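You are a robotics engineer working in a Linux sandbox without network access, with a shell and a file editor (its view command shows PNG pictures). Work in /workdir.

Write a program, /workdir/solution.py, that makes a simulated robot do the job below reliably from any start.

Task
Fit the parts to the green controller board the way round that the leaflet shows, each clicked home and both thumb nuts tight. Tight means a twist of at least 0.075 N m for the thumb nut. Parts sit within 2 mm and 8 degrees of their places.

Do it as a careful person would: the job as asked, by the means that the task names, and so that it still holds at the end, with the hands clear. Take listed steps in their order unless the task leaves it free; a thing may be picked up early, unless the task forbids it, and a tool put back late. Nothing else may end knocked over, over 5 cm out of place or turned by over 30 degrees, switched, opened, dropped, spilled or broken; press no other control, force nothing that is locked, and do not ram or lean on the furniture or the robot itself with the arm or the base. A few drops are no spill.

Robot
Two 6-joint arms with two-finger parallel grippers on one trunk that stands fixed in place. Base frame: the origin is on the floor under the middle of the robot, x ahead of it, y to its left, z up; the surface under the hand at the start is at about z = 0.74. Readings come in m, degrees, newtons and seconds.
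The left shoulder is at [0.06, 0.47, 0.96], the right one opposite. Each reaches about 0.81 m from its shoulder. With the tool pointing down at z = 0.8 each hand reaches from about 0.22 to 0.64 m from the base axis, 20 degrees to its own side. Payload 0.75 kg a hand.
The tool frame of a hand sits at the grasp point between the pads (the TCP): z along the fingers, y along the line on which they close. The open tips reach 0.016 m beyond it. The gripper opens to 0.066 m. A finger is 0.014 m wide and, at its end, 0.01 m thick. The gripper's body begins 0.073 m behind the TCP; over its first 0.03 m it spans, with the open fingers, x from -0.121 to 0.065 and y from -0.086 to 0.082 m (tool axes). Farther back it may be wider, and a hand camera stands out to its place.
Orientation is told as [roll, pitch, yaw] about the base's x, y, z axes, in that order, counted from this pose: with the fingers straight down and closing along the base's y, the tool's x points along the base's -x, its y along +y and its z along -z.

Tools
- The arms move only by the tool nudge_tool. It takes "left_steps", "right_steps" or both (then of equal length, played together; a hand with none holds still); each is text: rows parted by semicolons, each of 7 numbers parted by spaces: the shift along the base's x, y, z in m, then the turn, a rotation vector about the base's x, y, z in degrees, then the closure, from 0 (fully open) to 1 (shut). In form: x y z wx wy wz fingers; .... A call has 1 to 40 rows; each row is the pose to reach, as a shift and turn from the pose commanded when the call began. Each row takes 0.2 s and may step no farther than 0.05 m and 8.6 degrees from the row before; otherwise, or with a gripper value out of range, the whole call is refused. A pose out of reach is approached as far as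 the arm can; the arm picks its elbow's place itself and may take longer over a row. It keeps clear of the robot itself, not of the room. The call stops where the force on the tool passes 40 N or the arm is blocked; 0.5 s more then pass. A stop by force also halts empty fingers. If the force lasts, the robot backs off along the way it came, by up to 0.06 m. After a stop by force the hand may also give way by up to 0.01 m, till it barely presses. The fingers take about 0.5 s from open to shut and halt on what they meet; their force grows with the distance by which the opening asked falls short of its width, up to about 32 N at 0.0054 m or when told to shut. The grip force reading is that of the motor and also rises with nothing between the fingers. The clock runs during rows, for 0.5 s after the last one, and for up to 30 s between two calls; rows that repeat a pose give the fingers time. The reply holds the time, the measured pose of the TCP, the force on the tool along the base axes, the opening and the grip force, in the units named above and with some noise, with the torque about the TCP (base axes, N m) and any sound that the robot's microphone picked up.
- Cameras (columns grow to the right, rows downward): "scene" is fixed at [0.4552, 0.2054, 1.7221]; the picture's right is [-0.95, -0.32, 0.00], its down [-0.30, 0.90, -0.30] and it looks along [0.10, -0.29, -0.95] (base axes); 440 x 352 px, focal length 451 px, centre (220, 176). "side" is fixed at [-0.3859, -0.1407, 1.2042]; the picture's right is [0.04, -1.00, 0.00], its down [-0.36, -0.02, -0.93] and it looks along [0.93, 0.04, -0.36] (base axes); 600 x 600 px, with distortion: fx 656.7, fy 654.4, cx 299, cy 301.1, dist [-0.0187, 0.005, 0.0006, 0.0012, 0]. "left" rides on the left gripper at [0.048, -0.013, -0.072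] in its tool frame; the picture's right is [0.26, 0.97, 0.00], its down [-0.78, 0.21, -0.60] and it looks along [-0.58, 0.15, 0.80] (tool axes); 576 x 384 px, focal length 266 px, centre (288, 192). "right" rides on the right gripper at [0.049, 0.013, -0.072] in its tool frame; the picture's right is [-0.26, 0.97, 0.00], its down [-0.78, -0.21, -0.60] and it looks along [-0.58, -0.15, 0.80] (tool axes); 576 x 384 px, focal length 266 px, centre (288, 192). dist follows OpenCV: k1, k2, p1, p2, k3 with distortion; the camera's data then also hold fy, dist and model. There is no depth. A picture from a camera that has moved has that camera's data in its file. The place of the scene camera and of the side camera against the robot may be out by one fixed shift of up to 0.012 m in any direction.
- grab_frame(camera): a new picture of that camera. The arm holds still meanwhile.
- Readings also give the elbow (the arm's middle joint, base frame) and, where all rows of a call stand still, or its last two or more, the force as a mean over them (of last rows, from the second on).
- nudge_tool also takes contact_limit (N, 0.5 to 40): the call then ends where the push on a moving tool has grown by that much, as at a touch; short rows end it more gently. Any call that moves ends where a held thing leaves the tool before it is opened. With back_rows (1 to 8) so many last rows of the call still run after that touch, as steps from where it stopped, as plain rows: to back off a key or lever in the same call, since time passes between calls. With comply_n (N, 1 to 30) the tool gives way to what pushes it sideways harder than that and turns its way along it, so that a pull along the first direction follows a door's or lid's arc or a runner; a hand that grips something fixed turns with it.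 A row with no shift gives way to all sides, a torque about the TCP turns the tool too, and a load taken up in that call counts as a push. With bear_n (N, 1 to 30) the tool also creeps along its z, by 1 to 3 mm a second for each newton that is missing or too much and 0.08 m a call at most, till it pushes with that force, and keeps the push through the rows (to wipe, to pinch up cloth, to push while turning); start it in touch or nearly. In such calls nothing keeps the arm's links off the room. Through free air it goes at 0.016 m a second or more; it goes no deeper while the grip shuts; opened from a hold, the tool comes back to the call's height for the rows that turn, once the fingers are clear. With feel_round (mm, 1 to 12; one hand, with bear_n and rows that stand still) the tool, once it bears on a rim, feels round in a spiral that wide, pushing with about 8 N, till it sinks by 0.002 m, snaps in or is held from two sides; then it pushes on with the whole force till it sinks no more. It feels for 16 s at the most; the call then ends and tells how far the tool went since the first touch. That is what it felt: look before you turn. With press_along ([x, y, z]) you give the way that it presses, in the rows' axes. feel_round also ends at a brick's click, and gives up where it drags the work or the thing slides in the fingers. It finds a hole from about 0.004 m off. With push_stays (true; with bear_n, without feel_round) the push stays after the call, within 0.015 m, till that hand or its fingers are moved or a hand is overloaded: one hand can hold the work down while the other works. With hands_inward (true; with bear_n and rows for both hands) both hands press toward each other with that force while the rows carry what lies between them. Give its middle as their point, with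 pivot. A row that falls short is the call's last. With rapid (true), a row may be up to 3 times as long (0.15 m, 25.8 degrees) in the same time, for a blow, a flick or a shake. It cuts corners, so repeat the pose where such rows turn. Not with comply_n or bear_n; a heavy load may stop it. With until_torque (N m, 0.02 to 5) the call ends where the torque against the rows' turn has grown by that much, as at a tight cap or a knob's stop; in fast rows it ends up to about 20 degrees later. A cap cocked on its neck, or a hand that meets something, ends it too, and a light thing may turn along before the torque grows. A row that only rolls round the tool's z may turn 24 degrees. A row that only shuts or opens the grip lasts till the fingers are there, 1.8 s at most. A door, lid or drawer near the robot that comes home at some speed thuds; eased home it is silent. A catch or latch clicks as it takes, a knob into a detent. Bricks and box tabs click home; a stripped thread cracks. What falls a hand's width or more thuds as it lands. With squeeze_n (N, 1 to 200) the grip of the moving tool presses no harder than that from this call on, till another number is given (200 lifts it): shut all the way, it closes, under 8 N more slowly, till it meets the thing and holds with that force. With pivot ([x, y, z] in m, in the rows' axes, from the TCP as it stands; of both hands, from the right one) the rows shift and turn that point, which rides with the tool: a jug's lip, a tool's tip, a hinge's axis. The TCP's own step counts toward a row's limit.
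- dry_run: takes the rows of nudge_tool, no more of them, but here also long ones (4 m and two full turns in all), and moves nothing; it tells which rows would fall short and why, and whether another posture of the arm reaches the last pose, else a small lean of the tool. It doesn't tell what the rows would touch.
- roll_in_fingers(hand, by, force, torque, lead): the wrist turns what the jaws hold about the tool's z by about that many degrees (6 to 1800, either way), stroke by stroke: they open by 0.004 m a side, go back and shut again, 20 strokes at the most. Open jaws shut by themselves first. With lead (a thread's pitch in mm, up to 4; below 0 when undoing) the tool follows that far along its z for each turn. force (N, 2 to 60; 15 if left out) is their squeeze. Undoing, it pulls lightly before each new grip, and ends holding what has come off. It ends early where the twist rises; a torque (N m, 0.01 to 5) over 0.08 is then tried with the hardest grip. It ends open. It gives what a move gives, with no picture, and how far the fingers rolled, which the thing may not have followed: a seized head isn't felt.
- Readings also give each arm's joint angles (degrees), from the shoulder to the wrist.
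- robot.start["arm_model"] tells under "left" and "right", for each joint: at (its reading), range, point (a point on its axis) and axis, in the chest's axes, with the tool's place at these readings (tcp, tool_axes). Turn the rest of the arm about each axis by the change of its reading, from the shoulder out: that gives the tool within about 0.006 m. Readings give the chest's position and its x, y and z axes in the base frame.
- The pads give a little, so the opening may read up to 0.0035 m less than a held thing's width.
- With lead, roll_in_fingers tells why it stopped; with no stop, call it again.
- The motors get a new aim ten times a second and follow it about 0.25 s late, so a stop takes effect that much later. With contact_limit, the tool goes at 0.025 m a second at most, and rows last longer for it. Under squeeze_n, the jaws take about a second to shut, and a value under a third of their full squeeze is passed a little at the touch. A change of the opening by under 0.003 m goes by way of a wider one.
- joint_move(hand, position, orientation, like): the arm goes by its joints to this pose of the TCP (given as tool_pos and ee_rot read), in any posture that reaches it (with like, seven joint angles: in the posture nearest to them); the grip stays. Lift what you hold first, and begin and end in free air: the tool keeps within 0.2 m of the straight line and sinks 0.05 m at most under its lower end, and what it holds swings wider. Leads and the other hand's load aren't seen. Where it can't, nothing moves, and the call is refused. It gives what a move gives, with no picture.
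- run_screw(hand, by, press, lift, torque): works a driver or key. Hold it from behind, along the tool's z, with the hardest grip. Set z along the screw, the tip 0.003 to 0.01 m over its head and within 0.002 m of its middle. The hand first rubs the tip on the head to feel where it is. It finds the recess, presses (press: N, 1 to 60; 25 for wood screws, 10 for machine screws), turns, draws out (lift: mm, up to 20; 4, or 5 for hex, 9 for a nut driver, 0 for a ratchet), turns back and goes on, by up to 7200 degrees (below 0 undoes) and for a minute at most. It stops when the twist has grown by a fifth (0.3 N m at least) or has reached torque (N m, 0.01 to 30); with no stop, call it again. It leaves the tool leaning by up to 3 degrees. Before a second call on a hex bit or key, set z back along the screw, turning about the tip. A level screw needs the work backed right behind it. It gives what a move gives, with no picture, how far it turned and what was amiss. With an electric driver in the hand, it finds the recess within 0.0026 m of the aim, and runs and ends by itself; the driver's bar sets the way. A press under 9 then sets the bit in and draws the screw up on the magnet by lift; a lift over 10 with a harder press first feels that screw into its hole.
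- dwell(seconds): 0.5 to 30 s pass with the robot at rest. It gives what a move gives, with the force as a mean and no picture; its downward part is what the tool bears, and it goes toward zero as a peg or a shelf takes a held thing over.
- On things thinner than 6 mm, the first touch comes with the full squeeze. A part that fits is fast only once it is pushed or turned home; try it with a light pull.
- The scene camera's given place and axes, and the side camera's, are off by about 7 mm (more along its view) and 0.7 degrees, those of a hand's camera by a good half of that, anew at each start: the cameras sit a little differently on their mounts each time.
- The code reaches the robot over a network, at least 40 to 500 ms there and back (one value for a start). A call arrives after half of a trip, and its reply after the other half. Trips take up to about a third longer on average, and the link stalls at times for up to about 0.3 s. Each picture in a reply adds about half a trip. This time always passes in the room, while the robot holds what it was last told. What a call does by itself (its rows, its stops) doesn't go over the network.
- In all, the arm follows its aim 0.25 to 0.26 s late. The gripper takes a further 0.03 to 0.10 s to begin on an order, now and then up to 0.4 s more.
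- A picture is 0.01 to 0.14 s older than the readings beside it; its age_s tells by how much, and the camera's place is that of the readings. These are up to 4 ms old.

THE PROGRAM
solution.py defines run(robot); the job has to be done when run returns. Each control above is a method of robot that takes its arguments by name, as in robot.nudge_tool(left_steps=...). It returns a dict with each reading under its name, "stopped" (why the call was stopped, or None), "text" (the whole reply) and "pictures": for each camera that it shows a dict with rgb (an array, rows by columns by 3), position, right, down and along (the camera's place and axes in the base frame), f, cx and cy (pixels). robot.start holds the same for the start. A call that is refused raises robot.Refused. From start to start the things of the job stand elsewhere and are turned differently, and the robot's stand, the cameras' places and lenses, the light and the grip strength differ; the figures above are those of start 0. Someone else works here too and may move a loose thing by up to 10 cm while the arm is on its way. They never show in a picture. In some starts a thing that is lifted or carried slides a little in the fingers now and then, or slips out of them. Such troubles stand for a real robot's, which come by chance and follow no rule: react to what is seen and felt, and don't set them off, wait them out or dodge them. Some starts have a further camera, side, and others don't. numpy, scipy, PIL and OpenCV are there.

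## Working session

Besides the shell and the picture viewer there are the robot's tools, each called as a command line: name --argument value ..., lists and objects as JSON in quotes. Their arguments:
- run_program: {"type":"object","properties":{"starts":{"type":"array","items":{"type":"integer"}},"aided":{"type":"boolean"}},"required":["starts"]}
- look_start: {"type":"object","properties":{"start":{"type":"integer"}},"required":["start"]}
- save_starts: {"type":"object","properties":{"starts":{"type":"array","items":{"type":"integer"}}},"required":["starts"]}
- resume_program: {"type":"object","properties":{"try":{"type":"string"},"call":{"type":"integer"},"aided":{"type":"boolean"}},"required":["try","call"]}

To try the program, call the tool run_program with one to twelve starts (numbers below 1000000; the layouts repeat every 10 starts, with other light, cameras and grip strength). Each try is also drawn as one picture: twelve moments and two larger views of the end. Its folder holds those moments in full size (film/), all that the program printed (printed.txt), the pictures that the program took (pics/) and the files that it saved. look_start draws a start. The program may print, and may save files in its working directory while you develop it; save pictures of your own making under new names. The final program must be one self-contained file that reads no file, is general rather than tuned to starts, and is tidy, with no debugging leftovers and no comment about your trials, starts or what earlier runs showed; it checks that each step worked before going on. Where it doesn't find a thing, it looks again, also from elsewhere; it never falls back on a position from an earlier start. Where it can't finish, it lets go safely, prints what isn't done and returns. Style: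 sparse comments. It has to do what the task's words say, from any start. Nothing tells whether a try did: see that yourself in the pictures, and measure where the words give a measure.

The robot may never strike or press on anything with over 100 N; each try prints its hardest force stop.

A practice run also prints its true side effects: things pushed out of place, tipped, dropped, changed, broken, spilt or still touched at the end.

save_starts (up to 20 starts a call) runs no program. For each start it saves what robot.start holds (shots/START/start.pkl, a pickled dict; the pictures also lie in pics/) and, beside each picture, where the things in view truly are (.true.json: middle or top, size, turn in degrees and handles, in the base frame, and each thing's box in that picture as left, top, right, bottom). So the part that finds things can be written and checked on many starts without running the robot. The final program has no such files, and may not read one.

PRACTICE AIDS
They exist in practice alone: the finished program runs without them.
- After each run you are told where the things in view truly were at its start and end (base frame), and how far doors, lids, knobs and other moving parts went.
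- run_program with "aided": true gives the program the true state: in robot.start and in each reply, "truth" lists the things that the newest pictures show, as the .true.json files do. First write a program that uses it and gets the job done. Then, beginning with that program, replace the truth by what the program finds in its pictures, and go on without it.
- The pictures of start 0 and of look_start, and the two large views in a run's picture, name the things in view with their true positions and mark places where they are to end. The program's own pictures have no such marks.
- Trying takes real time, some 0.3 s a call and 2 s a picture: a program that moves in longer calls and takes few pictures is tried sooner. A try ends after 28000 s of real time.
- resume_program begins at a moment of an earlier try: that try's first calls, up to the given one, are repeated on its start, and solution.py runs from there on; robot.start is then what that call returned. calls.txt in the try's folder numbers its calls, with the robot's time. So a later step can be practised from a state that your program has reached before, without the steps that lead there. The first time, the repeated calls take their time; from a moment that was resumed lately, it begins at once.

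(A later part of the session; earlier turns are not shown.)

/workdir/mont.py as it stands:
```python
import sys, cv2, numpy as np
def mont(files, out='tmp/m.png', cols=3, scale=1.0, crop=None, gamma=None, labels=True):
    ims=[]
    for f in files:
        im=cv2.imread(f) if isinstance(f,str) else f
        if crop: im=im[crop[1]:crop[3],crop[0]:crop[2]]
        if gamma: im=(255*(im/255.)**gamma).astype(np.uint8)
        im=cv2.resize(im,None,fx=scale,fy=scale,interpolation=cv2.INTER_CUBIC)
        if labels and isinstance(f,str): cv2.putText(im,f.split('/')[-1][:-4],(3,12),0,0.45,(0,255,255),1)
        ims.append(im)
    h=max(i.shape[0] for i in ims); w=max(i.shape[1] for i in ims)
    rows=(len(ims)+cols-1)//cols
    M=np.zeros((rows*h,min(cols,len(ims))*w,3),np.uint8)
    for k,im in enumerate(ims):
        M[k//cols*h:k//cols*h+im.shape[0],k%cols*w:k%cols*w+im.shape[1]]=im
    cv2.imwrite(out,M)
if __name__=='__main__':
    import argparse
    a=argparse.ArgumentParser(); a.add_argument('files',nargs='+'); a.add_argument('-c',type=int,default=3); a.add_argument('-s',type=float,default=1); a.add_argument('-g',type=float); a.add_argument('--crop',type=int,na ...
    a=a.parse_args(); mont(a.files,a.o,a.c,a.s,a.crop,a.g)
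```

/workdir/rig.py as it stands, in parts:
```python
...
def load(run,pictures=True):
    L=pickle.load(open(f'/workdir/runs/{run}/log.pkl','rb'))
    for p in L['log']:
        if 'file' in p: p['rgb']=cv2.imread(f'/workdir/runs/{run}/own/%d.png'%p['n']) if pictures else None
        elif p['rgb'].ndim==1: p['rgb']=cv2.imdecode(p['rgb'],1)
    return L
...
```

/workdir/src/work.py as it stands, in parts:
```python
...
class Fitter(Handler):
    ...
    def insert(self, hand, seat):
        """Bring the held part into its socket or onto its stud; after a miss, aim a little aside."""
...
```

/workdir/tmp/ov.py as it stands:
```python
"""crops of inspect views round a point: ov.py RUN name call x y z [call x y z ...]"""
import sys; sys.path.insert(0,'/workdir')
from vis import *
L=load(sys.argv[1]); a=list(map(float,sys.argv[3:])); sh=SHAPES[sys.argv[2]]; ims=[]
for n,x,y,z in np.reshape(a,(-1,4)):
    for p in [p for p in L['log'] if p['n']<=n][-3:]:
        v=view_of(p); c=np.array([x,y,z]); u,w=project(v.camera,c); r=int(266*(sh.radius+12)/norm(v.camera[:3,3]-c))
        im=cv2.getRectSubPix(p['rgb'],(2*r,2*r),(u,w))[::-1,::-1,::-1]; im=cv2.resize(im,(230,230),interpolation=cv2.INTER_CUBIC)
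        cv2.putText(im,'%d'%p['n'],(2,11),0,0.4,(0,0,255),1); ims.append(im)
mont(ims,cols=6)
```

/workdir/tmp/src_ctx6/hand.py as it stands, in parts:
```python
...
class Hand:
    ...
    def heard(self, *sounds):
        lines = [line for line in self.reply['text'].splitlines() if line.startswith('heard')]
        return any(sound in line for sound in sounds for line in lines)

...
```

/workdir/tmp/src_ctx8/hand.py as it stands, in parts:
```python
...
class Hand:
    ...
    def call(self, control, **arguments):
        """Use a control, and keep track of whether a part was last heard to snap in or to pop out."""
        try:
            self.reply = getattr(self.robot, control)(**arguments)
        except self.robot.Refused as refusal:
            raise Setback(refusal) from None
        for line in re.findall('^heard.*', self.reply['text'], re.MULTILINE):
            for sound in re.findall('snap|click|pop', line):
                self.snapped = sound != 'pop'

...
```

```bash
cd /workdir; python tmp/ov.py 031_start63 knob 1037 257 -58 748 1050 203.7 -126.7 748 1072 217 -100 748 1078 180 -86 748; cp tmp/m.png tmp/m1.png; python sh2.py 031_start63 n1037 n1050 -r -c 2; python - <<'E'
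import cv2,numpy as np
a=cv2.imread('/workdir/tmp/m1.png'); b=cv2.imread('/workdir/tmp/m.png'); b=np.pad(b,((0,0),(0,a.shape[1]-b.shape[1]),(0,0))); cv2.imwrite('/workdir/tmp/m.png',np.vstack([a,b]))
E
grep -h "inspect knob" runs/031_start6*/notes.txt runs/029*/notes.txt | awk '{printf "%s/%s ", $4,$5}'
```

```text
30/0.51 38/0.58 31/0.52 -13/0.15 49/0.64 39/0.51 12/0.36 -5.13/0.21 83/0.77 2.85/0.28 52/0.69 22/0.45 3.06/0.29 29/0.52 38/0.58 16/0.41 6.87/0.33 57/0.64 36/0.57 32/0.54 40/0.61 55/0.68 26/0.49 26/0.49 25/0.48 24/0.47 32/0.55 37/0.58 23/0.46 35/0.56 25/0.47 
```

View /workdir/tmp/m.png

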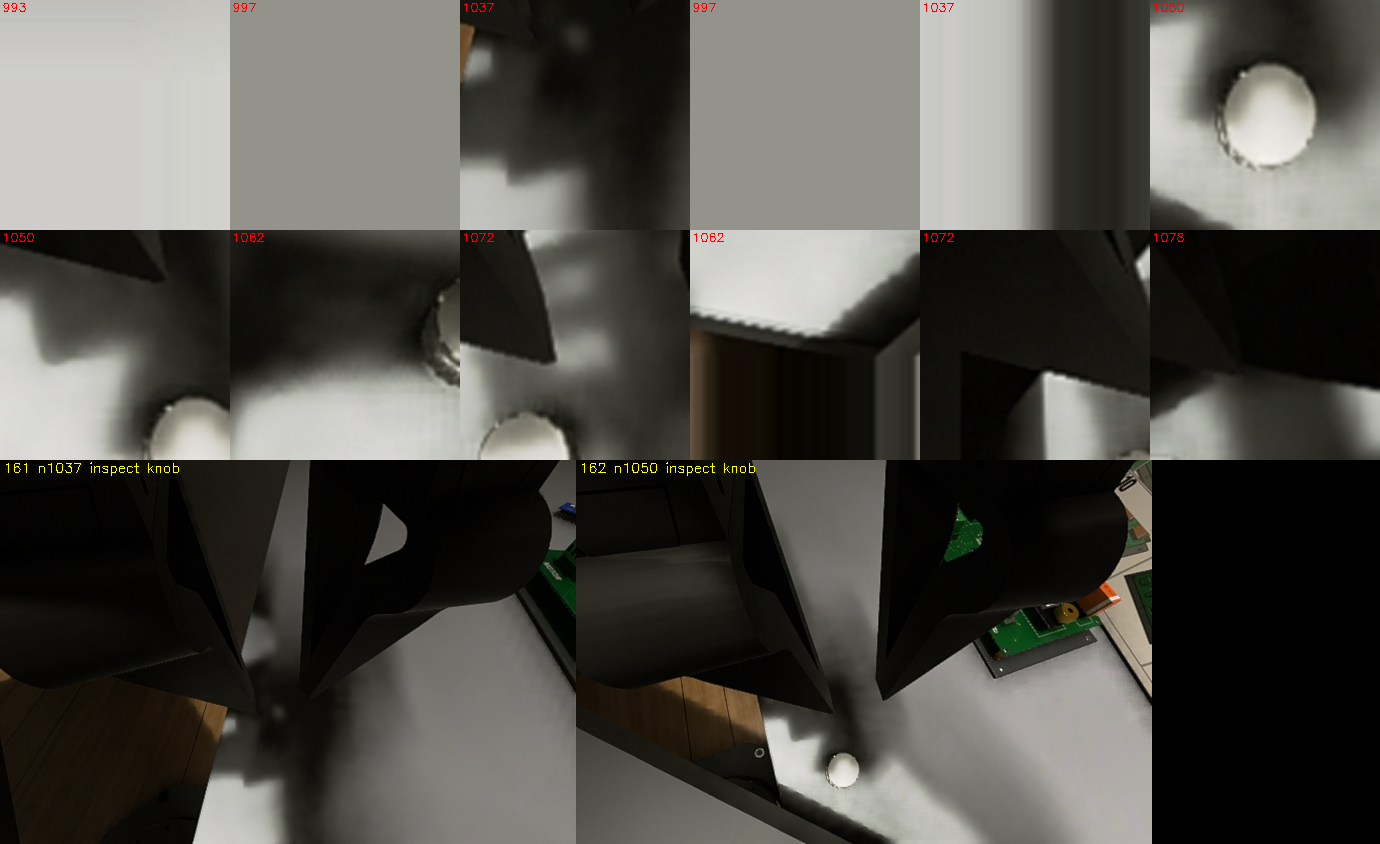

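```bash
cd /workdir; for f in runs/031*/notes.txt runs/029*/notes.txt; do awk '/STEP 13/{p=1} /STEP 5/{p=0} p&&/sight|SETBACK/{printf "%s/%s%s%s ", $3,$4,$5,$6} END{print ""}' $f | cut -c1-200; done; python - <<'E'
import sys,glob; sys.path.insert(0,'/workdir')
from rig import *
import collections,re
C=collections.Counter()
for d in sorted(glob.glob('/workdir/runs/03[01]*')+glob.glob('/workdir/runs/029*')):
    if not os.path.exists(d+'/log.pkl'): continue
    L=pickle.load(open(d+'/log.pkl','rb'))
    for c in L['calls']:
        for l in re.findall('^heard.*',c['reply']['text'],re.M): C[re.sub(r'[-\d.]+','#',l)[:70]]+=1
for k,v in C.most_common(20): print(v,k)
E
```

```text
33/0.54[-0.20.4 50/0.66[0.4-0.2 
39/0.58[0.00.2 44/0.61[0.40.2 
32/0.52[-0.20.2 30/0.50[0.00.2 
the/knobisnot the/knobisout the/knobisout the/knobisnot the/knobisnot 28/0.52[-0.4-0.6 32/0.55[0.00.0 
the/knobisnot 37/0.56[0.40.0 32/0.52[0.0-0.2 
19/0.42[-1.00.6 38/0.57[0.6-0.2 
the/knobisnot 43/0.62[2.23.2 47/0.64[0.2-0.2 
50/0.66[0.0-0.4 34/0.52[0.20.2 
5.78/0.31[-0.21.2 the/knobisnot the/knobisnot 19/0.42[-0.61.0 26/0.47[0.80.0 test/drop 44/0.67[-0.20.2 the/knobisnot the/knobisnot the/knobisnot the/knobisnot the/knobisnot 37/0.55[0.00.4 36/0.55[0.00

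the/knobisnot the/knobisnot -0.32/0.24[1.23.0 the/knobisnot 35/0.55[-0.20.0 39/0.58[-0.20.2 
35/0.54[-0.00.4 39/0.57[0.2-0.2 
30/0.50[0.60.2 25/0.46[-0.2-0.2 
34/0.59[0.0-0.2 34/0.57[-0.20.2 there/isnoroom there/isnoroom there/isnoroom there/isnoroom there/isnoroom there/isnoroom there/isnoroom there/isnoroom there/isnoroom there/isnoroom 
29/0.49[0.40.6 25/0.46[-0.40.0 
10/0.34[-2.6-0.6 the/knobisnot 15/0.38[-0.43.8 the/knobisnot 32/0.52[0.8-0.4 34/0.53[-0.20.0 
28/0.49[0.20.4 33/0.52[-0.20.2 
20/0.43[0.00.2 14/0.37[0.20.0 the/knobisnot 27/0.47[-0.4-0.2 21/0.43[-1.20.4 
45/0.63[-0.20.2 37/0.55[0.20.2 
27/0.47[0.00.0 28/0.48[0.4-0.0 
199 heard: snap
1 heard: thud
1 heard: pop
```

```bash
cd /workdir; ls; wc -l src/*.py; cat solution.py
```

```text
__pycache__
bmap.py
bmap2.py
bmap3.py
bmap4.py
bmap5.py
calib.py
carve.py
crops.py
dev.py
fing.py
fing2.py
mont.py
pdata.py
pics
plot.py
pshow.py
rig.py
runs
sh2.py
shots
show.py
solution.py
src
start0
tmp
vis.py
xh.py
  219 src/board.py
  121 src/geometry.py
  199 src/hand.py
  164 src/match.py
  179 src/plan.py
  172 src/scene.py
  100 src/shapes.py
  262 src/survey.py
   87 src/view.py
  460 src/work.py
 1963 total
import sys,os; sys.path.insert(0,'/workdir')
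from rig import *
import work
from work import *
START=int(os.getcwd().split('start')[-1])
DROPS={77:[0,3,12,13],79:[5,6,10,11]}
def run(robot):
    if START not in DROPS: return drive(robot,work)
    bring=Fitter.bring; once=set()
    def dropping(S,hand,place,most=np.inf):
        if hand.load.name not in once:
            once.add(hand.load.name)
            if len(once)%2==0: bring(S,hand,place)
            hand.grip(OPEN); hand.send([hand.command]*5); hand.grip(0); work.note('DROP',hand.load.name)
            raise Setback('test drop')
        return bring(S,hand,place,most)
    Fitter.bring=dropping
    drive(robot,work,DROPS[START])
```

```bash
cd /workdir; cat src/geometry.py src/shapes.py src/view.py src/match.py
```

```text
import re
from collections import namedtuple
from copy import copy
from functools import lru_cache
from itertools import product
from operator import attrgetter

import cv2
import numpy as np
from scipy import fft, ndimage
from scipy.optimize import least_squares
from scipy.spatial import ConvexHull
from scipy.spatial.transform import Rotation

# Lengths are in millimetres and angles in degrees; poses are 4x4 matrices.

inv = np.linalg.inv
norm = np.linalg.norm
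DOWN = np.diag([-1.0, 1.0, -1.0])
SHOULDER = {'left': np.array([60.0, 470.0, 960.0]), 'right': np.array([60.0, -470.0, 960.0])}
UPPER_ARM, FOREARM, WRIST_TO_TCP, KINK = 305.85, 300.0, 199.7, 11.227


def rz(a):
    c, s = np.cos(np.radians(a)), np.sin(np.radians(a))
    return np.array([[c, -s, 0], [s, c, 0], [0, 0, 1]])


def ry(a):
    c, s = np.cos(np.radians(a)), np.sin(np.radians(a))
    return np.array([[c, 0, s], [0, 1, 0], [-s, 0, c]])


def rotation(vector):
    return cv2.Rodrigues(np.radians(np.asarray(vector, float)))[0]


def rotvec(R):
    return Rotation.from_matrix(R[:3, :3]).as_rotvec(degrees=True)


def pose(R=None, p=(0, 0, 0)):
    T = np.eye(4)
    T[:3, 3] = p
    if R is not None:
        T[:3, :3] = R
    return T


def twist(x):
    return pose(rotation(x[3:6]), x[:3])


def untwist(T):
    return np.r_[T[:3, 3], rotvec(T)]


def shifted(T, d):
    return pose(None, d) @ T


def lifted(T, dz):
    return shifted(T, (0, 0, dz))


def apply(T, points):
    return np.asarray(points, float) @ T[:3, :3].T + T[:3, 3]


def wrap(a):
    return (a + 180) % 360 - 180


def heading(v):
    return np.degrees(np.arctan2(v[1], v[0]))


def tilt(T):
    return np.degrees(np.arccos(np.clip(T[2, 2], -1, 1)))


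def box_skin(low, high, step):
    axes = [np.linspace(a, b, int((b - a) / step) + 2) for a, b in zip(low, high)]
    points = np.stack(np.meshgrid(*axes), -1).reshape(-1, 3)
    return points[((points == low) | (points == high)).any(1)]


def tool_pose(p, yaw, lean=0.0):
    """Fingers down, then leant so that they point ahead along yaw with the camera underneath."""
    return pose(rz(yaw) @ ry(-lean) @ DOWN, p)


def forward(side, q):
    base = rz(q[0])
    fore = base @ ry(q[1] + q[2])
    R = fore @ rz(q[3]) @ ry(q[4]) @ rz(q[5])
    upper = (base @ ry(q[1] + KINK))[:, 2]
    return pose(R, SHOULDER[side] + UPPER_ARM * upper + FOREARM * fore[:, 2] + WRIST_TO_TCP * R[:, 2])


def inverse(side, T):
    """Waist, shoulder, elbow, forearm roll, wrist pitch and wrist roll for each pose; stretched out if too far."""
    x, y, z = (T[..., :3, 3] - WRIST_TO_TCP * T[..., :3, 2] - SHOULDER[side]).reshape(-1, 3).T
    c = np.clip((x * x + y * y + z * z - UPPER_ARM ** 2 - FOREARM ** 2) / (2 * UPPER_ARM * FOREARM), -1, 1)
    waist, bend = np.arctan2(y, x), np.arccos(c)
    upper = np.arctan2(np.hypot(x, y), z) - np.arctan2(FOREARM * np.sin(bend), UPPER_ARM + FOREARM * c)
    fore = Rotation.from_euler('ZY', np.array([waist, upper + bend]).T).as_matrix()
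    M = (fore.transpose(0, 2, 1) @ T.reshape(-1, 4, 4)[:, :3, :3]).transpose(1, 2, 0)
    roll, pitch, spin = heading(M[:, 2]), tilt(M), heading((-M[2, 0], M[2, 1]))
    wrist = np.where(np.abs(roll) > 90, [wrap(roll + 180), -pitch, wrap(spin + 180)], [roll, pitch, spin])
    q = np.vstack([np.degrees([waist, upper, bend]), wrist]).T + (0, -KINK, KINK, 0, 0, 0)
    return q.reshape(*T.shape[:-2], 6)


def jacobian(side, q):
    T = forward(side, q)
    columns = []
    for step in np.eye(6) * 0.01:
        U = forward(side, q + step)
        columns.append(np.r_[U[:3, 3] - T[:3, 3], rotvec(U @ inv(T))] / 0.01)
    return np.array(columns).T
from geometry import *

# Colours are relative to the table's.
BLACK, METAL, WHITE = (0.15, 0.15, 0.15), (0.8, 0.8, 0.8), (1.05, 1.05, 1.05)
PURPLE, ORANGE, BLUE = (0.35, 0.15, 0.5), (1.0, 0.42, 0.15), (0.08, 0.27, 0.75)
RED, GREEN, YELLOW = (0.8, 0.12, 0.1), (0.25, 0.65, 0.33), (0.95, 0.75, 0.15)
BRASS, TARNISH = (0.85, 0.6, 0.17), (0.32, 0.22, 0.07)
SCREEN, DARK = (0.07, 0.12, 0.19), (0.22, 0.22, 0.22)


def block(x0, x1, y0, y1, z0, z1, colour=BLACK):
    return np.array([(x, y, z) for x in (x0, x1) for y in (y0, y1) for z in (z0, z1)], float), colour


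def slab(x, y, length, width, z0, z1, colour=BLACK):
    return block(x - length / 2, x + length / 2, y - width / 2, y + width / 2, z0, z1, colour)


def drum(x, y, radius, z0, z1, colour=BLACK, top=None):
    angles = np.linspace(0, 2 * np.pi, 24 if radius > 5 else 12, endpoint=False)
    return np.array([(x + r * np.cos(a), y + r * np.sin(a), z)
                     for r, z in ((radius, z0), (top or radius, z1)) for a in angles]), colour


class Shape:
    """A union of coloured convex solids that looks the same after a turn by period (0: by any turn)."""

    def __init__(self, *solids, period=360):
        self.period = period
        self.solids = [(corners, np.unique(ConvexHull(corners).equations.round(6) + 0.0, axis=0), np.array(colour))
                       for corners, colour in solids]
        self.corners = np.vstack([corners for corners, _ in solids])
        self.low, self.high = self.corners.min(0), self.corners.max(0)
        self.centre, self.radius = (self.low + self.high) / 2, norm(self.high - self.low) / 2

    @property
    def alike(self):
        return range(0, 360, self.period or 20)

    def draw(self, T, u, v):
        """What the rays (u, v, 1) from the origin see of the shape at T, before white."""
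        picture = np.ones((len(v), len(u), 3), np.float32)
        nearest = np.zeros(picture.shape[:2], np.float32)
        for corners, planes, colour in self.solids:
            p = apply(T, corners)
            rows, cols = (slice(*np.searchsorted(ticks, [flat.min(), flat.max()]))
                          for ticks, flat in ((v, p[:, 1] / p[:, 2]), (u, p[:, 0] / p[:, 2])))
            seen = planes @ inv(T)
            a, b, c = (-seen[:, :3] / (seen[:, 3:] + 1e-9)).astype(np.float32).T[..., None, None]
            closeness = a * u[cols] + (b * v[rows, None] + c)
            front = seen[:, 3] > 0
            entry = closeness[front].min(0)
            hit = entry > np.maximum(closeness[~front].max(0), nearest[rows, cols])
            shade = 0.8 + planes[front, :3] @ (0.06, 0.03, 0.2)
            picture[rows, cols][hit] = shade[closeness[front].argmin(0)[hit], None] * colour
            nearest[rows, cols][hit] = entry[hit]
        return picture

    def distance(self, points):
        return np.min([(planes[:, :3] @ points.T + planes[:, 3:]).max(0) for _, planes, _ in self.solids], 0)


def finger(sign, width, length=45.0):
    corners = [(x, sign * (width / 2 + y), 15.6 - up) for up in (0, length)
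               for x in (8.2 + 0.2 * up, -1.5 - 0.36 * up) for y in (0.1 * up, 2.25 + 0.44 * up)]
    return np.array(corners), BLACK


def module(length, width, rows, colour, *on_top):
    """A circuit card that stands on rows of pins."""
    under = [slab(0, y, span, 2.5, 6, 8.5) for y, span in rows]
    pins = [slab(0, y, span - 2, 0.6, 0, 6, BRASS) for y, span in rows]
    return Shape(slab(0, 0, length, width, 8.5, 10.1, colour), *on_top, *under, *pins)


def terminal(poles):
    xs = 5 * (np.arange(poles) - (poles - 1) / 2)
    return Shape(slab(0, -2, 5 * poles, 15, 8, 23, GREEN), slab(0, 0, 5 * poles - 1, 8, 0, 8, GREEN),
                 *[drum(x, -4, 1.9, 22, 23.1, METAL) for x in xs],
                 *[slab(x, -9.4, 3, 0.3, 12, 16) for x in xs])


SHAPES = {
    'driver': module(20.6, 15.6, [(6.35, 20), (-6.35, 20)], PURPLE, drum(-7, 0, 1.7, 10.1, 12.2, METAL),
                     *[slab(3.5, y, 12, 0.9, 10.1, 22, METAL) for y in (-4, -1.3, 1.3, 4)]),
    'relay': Shape(slab(0, 0, 28, 13, 5.6, 30.5, ORANGE), slab(10, 0, 3, 13.1, 6.6, 30.55, WHITE),
                   slab(-9, 0, 1, 8, 0, 6, METAL), slab(9, 0, 1, 5, 0, 6, METAL)),
    'processor': module(44, 19, [(7.6, 38), (-7.6, 38)], BLUE, slab(-19.3, 0, 9, 7.6, 10.1, 14.1, METAL),
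                        slab(3, 0, 7, 7, 10.1, 11.1), slab(14, 0, 4, 4, 10.1, 12, METAL)),
    'radio': module(22, 17, [(6.35, 15), (-6.35, 15)], RED, slab(-4, 0, 11, 9, 10.1, 13, METAL),
                    drum(7, 0, 2.1, 10.1, 23)),
    'display': module(80, 34, [(13, 30), (-13, 10)], BLACK, slab(0, 0, 42, 22, 10.1, 16, WHITE),
                      slab(0, 1.7, 37.6, 15, 15, 16.05, SCREEN), *[drum(x, 0, 3.5, 9, 10.15, DARK) for x in (-33, 33)]),
    'nut': Shape(drum(0, 0, 8.5, 4.1, 13.2, BRASS), drum(0, 0, 5.5, 0, 4.1, TARNISH), drum(0, 0, 2.9, 12, 13.25, TARNISH),
                 period=0),
    'wide terminal': terminal(4),
    'narrow terminal': terminal(2),
    'fuse': Shape(slab(0, 0, 14, 12, 0, 22, YELLOW), slab(0, 0, 9, 7, 21, 22.05, METAL), period=180),
    'knob': Shape(drum(0, 0, 11, 0, 16, (0.8, 0.8, 0.8)), drum(0, 0, 10.4, 15, 17, (1.7, 1.7, 1.7)), period=0),
}
from shapes import *

FOCAL, MIDDLE, SIZE = 266.5, np.array([287.5, 191.5]), (576, 384)
MOUNT = {'left': twist([48.3, -12.75, -72.8, -31.18, -23.97, 72.42]),
         'right': twist([48.3, 12.75, -72.8, -25.72, -33.35, 100.78])}


def project(camera, points):
    p = apply(inv(camera), points)
    return p[..., :2] / np.maximum(p[..., 2:], 1e-3) * FOCAL + MIDDLE


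def rays(camera, pixels):
    flat = (np.asarray(pixels, float) - MIDDLE) / FOCAL
    return flat @ camera[:3, :2].T + camera[:3, 2]


def on_level(camera, pixels, z):
    d = rays(camera, pixels)
    return camera[:3, 3] + d * (z - camera[2, 3]) / d[..., 2:]


def sample(image, pixels, border=cv2.BORDER_REPLICATE):
    grid = np.clip(pixels, -1e4, 1e4).astype(np.float32)
    if grid.ndim == 2:
        return sample(image, grid[None], border)[0]
    return cv2.remap(image, grid, None, cv2.INTER_LINEAR, borderMode=border)


def blur(image, sigma):
    return cv2.GaussianBlur(image, (0, 0), sigma)


def across(runs):
    return runs[..., ::-1] * (1, -1) / (norm(runs, axis=-1, keepdims=True) + 1e-9)


def white_of(rgb):
    """The commonest of the pale tints in a picture."""
    pixels = cv2.resize(rgb, None, fx=0.125, fy=0.125, interpolation=cv2.INTER_AREA).reshape(-1, 3) + 1.0
    tints = pixels / pixels.mean(1, keepdims=True)
    weights = np.minimum(pixels.mean(1), 80) ** 2 * (pixels.max(1) < 250) + 1e-6
    white = np.ones(3)
    for spread in (0.25, 0.15, 0.1, 0.07, 0.05):
        white = np.average(tints, 0, weights * np.exp(-0.5 * (norm(tints - white, axis=1) / spread) ** 2) + 1e-30)
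    return white.astype(np.float32)


class View:
    """A hand camera's picture, with the joint readings at the time."""

    def __init__(self, hand, picture, width):
        self.hand, self.width, self.rgb = hand, width, picture['rgb']
        axes = np.array([picture['right'], picture['down'], picture['along']]).T
        camera = pose(Rotation.from_matrix(axes).as_matrix(), np.array(picture['position']) * 1000)
        self.joints = inverse(hand.side, camera @ inv(MOUNT[hand.side]))
        self.white = white_of(self.rgb)
        self.clear = np.ones(self.rgb.shape[:2], np.uint8)
        for sign in (1, -1):
            corners = project(hand.mount, finger(sign, width, 70)[0])
            cv2.fillConvexPoly(self.clear, cv2.convexHull(corners.astype(np.int32)), 0)
        self.clear = cv2.erode(self.clear, np.ones((7, 7)))

    @property
    def tool(self):
        return forward(self.hand.side, self.joints + self.hand.offsets)

    @property
    def camera(self):
        return self.tool @ self.hand.mount

    def image(self):
        return self.rgb.astype(np.float32)

    def without(self, boxes):
        """A copy in which these boxes, like the fingers, count as hiding the scene."""
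        view = copy(self)
        view.clear = self.clear.copy()
        for T, low, high in boxes:
            points = apply(inv(self.camera) @ T, box_skin(low, high, 50))
            points = points[points[:, 2] > 15]
            if len(points):
                cv2.fillConvexPoly(view.clear, cv2.convexHull(project(pose(), points).astype(np.int32)), 0)
        return view

    def shows(self, pixels):
        return sample(self.clear, pixels, cv2.BORDER_CONSTANT).astype(np.float32)
from view import *

OPPONENT = np.array([[0.71, -0.71, 0], [0.41, 0.41, -0.82]], np.float32).T


def features(rgb):
    """Hue and edge direction, which both change little with the light."""
    tint = rgb @ OPPONENT / (rgb.mean(2, keepdims=True) + 0.12)
    logs = np.log(rgb + 0.08)
    gx, gy = (cv2.Sobel(logs, cv2.CV_32F, *order, scale=1 / 8) for order in ((1, 0), (0, 1)))
    xx, yy, xy = ((a * b).sum(2) for a, b in ((gx, gx), (gy, gy), (gx, gy)))
    edges = np.dstack([xx - yy, 2 * xy]) / (xx + yy + 0.008)[..., None]
    return np.dstack([tint * 0.9 / np.sqrt(0.3 + (tint ** 2).sum(2, keepdims=True)), 0.7 * edges])


class Patch:
    """A piece of a picture round a point, as a camera turned towards that point would show it."""

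    def __init__(self, view, camera, centre, radius, cell):
        ahead = centre - camera[:3, 3]
        self.distance = norm(ahead)
        right = np.cross(camera[:3, 1], ahead)
        right /= norm(right)
        ahead = ahead / self.distance
        self.frame = pose(np.array([right, np.cross(ahead, right), ahead]).T, camera[:3, 3])
        self.cell = max(cell, 0.8 * self.distance / FOCAL)
        self.half = int(radius / self.cell) + 3
        self.ticks = np.arange(-self.half, self.half + 1) * self.cell / self.distance
        u, v = np.meshgrid(self.ticks, self.ticks)
        pixels = project(camera, apply(self.frame, np.dstack([u, v, np.ones_like(u)])))
        soft = 0.5 * self.cell * FOCAL / self.distance
        self.rgb = sample(blur(view.image(), soft), pixels) / view.white
        glare = cv2.erode(np.float32(sample(view.rgb, pixels).min(2) > 240), np.ones((4, 4)))
        self.usable = (view.shows(pixels) * (1 - glare))[..., None]
        self.rgb /= np.percentile(self.rgb.mean(2), 60) + 1e-3
        self.features = features(blur(self.rgb, 0.5)) * self.usable

    def draw(self, shape, T):
        """The shape's picture, and the row and column of its corner."""
        place = inv(self.frame) @ T
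        corners = apply(place, shape.corners)
        cells = corners[:, 1::-1] / corners[:, 2:] * self.distance / self.cell + self.half
        low, high = np.floor(cells.min(0)).astype(int) - 3, np.ceil(cells.max(0)).astype(int) + 4
        v, u = ((np.arange(a, b, 0.5, dtype=np.float32) - 0.25 - self.half) * self.cell / self.distance
                for a, b in zip(low, high))
        return blur(cv2.resize(shape.draw(place, u, v), None, fx=0.5, fy=0.5, interpolation=cv2.INTER_AREA), 0.75), low

    def scores(self, shape, T, reach):
        """For each shift of up to reach cells: the match, the edges found and the edges expected."""
        picture, corner = self.draw(shape, T)
        wanted = features(picture)
        size = (wanted.shape[1] + 2 * reach, wanted.shape[0] + 2 * reach)
        shift = np.float32([[1, 0, reach - corner[1]], [0, 1, reach - corner[0]]])
        seen = np.vstack([cv2.warpAffine(image, shift, size, flags=cv2.INTER_NEAREST).reshape(*size[::-1], -1).T
                          for image in (self.features, self.usable)])
        tint, edges = np.split(wanted.T, 2)
        padded = [fft.next_fast_len(length, True) for length in size]
        a, b = fft.rfft2(seen, padded), fft.rfft2([*tint, *edges, (tint ** 2).sum(0), (edges ** 2).sum(0)], padded).conj()
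        found, expected = (a[2:4] * b[2:4]).sum(0), a[4] * b[5]
        match = 2 * ((a[:2] * b[:2]).sum(0) + found) - 0.6 * (a[4] * b[4] + expected)
        return fft.irfft2([match, found, expected], padded).T[:2 * reach + 1, :2 * reach + 1] * self.cell ** 2

    def cells(self, points):
        p = apply(inv(self.frame), points)
        return p[..., :2] / p[..., 2:] * self.distance / self.cell


Match = namedtuple('Match', 'T score share')
score_of = attrgetter('score')


def level_grid(reach, step):
    ticks = np.arange(-reach, reach + step / 2, step)
    x, y = np.meshgrid(ticks, ticks)
    return np.dstack([x, y, 0 * x])


def turned(T, centre, turn):
    return pose(None, centre) @ pose(rotation(turn)) @ pose(None, -centre) @ T


def best_shift(shape, T, patches, shifts):
    total, centre = 0, apply(T, shape.centre)
    for patch in patches:
        moves = patch.cells(centre + shifts) - patch.cells(centre)
        reach = int(np.abs(moves).max()) + 3
        total += cv2.remap(patch.scores(shape, T, reach), (moves + reach).astype(np.float32), None, cv2.INTER_CUBIC)
    best = np.unravel_index(total[..., 0].argmax(), total.shape[:2])
    score, found, expected = total[best] / len(patches)
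    return Match(shifted(T, shifts[best]), score, found / (expected + 8))


def best_turn(shape, T, patches, shifts, axis, angles):
    centre = apply(T, shape.centre)
    return [best_shift(shape, turned(T, centre, np.multiply(axis, angle)), patches, shifts) for angle in angles]


def refine(shape, T, patches, shifts, axis=(0, 0, 1), steps=(8, 4)):
    for step in steps if shape.period or tilt(T) > 1 else ():
        a, b, c = best_turn(shape, T, patches, shifts, axis, (-step, 0, step))
        turn = step * np.clip((c.score - a.score) / max(2 * (2 * b.score - a.score - c.score), 1e-6), -1.2, 1.2)
        T = best_turn(shape, b.T, patches, shifts, axis, [turn])[0].T
    return best_shift(shape, T, patches, shifts)


def close_ups(shape, T, views, reach=4, cells=45):
    return [Patch(view, view.camera, apply(T, shape.centre), shape.radius + reach, shape.radius / cells)
            for view in views]


def turns(shape, T, step):
    return np.arange(0, (shape.period or 1) if tilt(T) < 1 else 360, step)


def search(shape, T, views, reach):
    """The best matches of the shape on its level near T, in any heading."""
    angles = turns(shape, T, 12)
    trials = best_turn(shape, T, close_ups(shape, T, views, reach, 22), level_grid(reach, shape.radius / 22),
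                       (0, 0, 1), angles)
    scores = np.array([trial.score for trial in trials])
    peaks = [i for i in np.argsort(-scores) if scores[i] >= max(np.roll(scores, 1)[i], np.roll(scores, -1)[i])]
    patches = close_ups(shape, trials[peaks[0]].T, views)
    return sorted((refine(shape, trials[i].T, patches, level_grid(2.5, 0.1)) for i in peaks[:3]),
                  key=score_of, reverse=True)


def resting(shape, T, level):
    return lifted(T, level - apply(T, shape.corners)[:, 2].min())


def attitudes(shape, level, slanting=False):
    """The shape's poses on a level with each of its sides up, or with each edge and corner too."""
    ups = [up for up in product((-1, 0, 1), repeat=3) if 0 < norm(up) < (2 if slanting else 1.1)]
    return [resting(shape, pose(ry(-np.degrees(np.arccos(z / norm((x, y, z))))) @ rz(-heading((x, y)))), level)
            for x, y, z in ups if shape.period or x >= 0 == y]


def rough_matches(shape, point, patches, rests, reach):
    """For each pose of rest, the best match in any heading within reach of a point."""
    starts = [shifted(rest, (point - apply(rest, shape.centre)) * (1, 1, 0)) for rest in rests]
    return [max(best_turn(shape, T, patches, level_grid(reach, patches[0].cell), (0, 0, 1),
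                          turns(shape, T, min(30, 700 / shape.radius))), key=score_of) for T in starts]


def settle(shape, T, patches, step, floor):
    """Refine a pose about all axes and in its height over a floor."""
    for axis in np.eye(3):
        T = refine(shape, T, patches, level_grid(3, 0.25), axis, (step,)).T
    T = best_shift(shape, T, patches, level_grid(5, 0.25)[..., [0, 2, 1]]).T
    return best_shift(shape, max(T, resting(shape, T, floor), key=lambda T: T[2, 3]), patches, level_grid(3, 0.1))


def search_fallen(shape, T, views, floor):
    """The best match of the shape near T in any attitude."""
    centre = apply(T, shape.centre)
    rests = [lifted(rest, centre[2] - apply(rest, shape.centre)[2]) for rest in attitudes(shape, 0, True)]
    matches = rough_matches(shape, centre, close_ups(shape, T, views, 14, 16), rests, 14)
    for count, step, cells in ((10, 22, 22), (5, 12, 30), (2, 6, 45)):
        poses = [match.T for match in sorted(matches, key=score_of, reverse=True)[:count]]
        if count == 2:
            poses += [poses[0] @ turned(pose(), shape.solids[0][0].mean(0), 180 * axis) for axis in np.eye(3)]
        patches = close_ups(shape, poses[0], views, 8, cells)
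        matches = [settle(shape, U, patches, step, floor) for U in poses]
    return max(matches, key=score_of)
```

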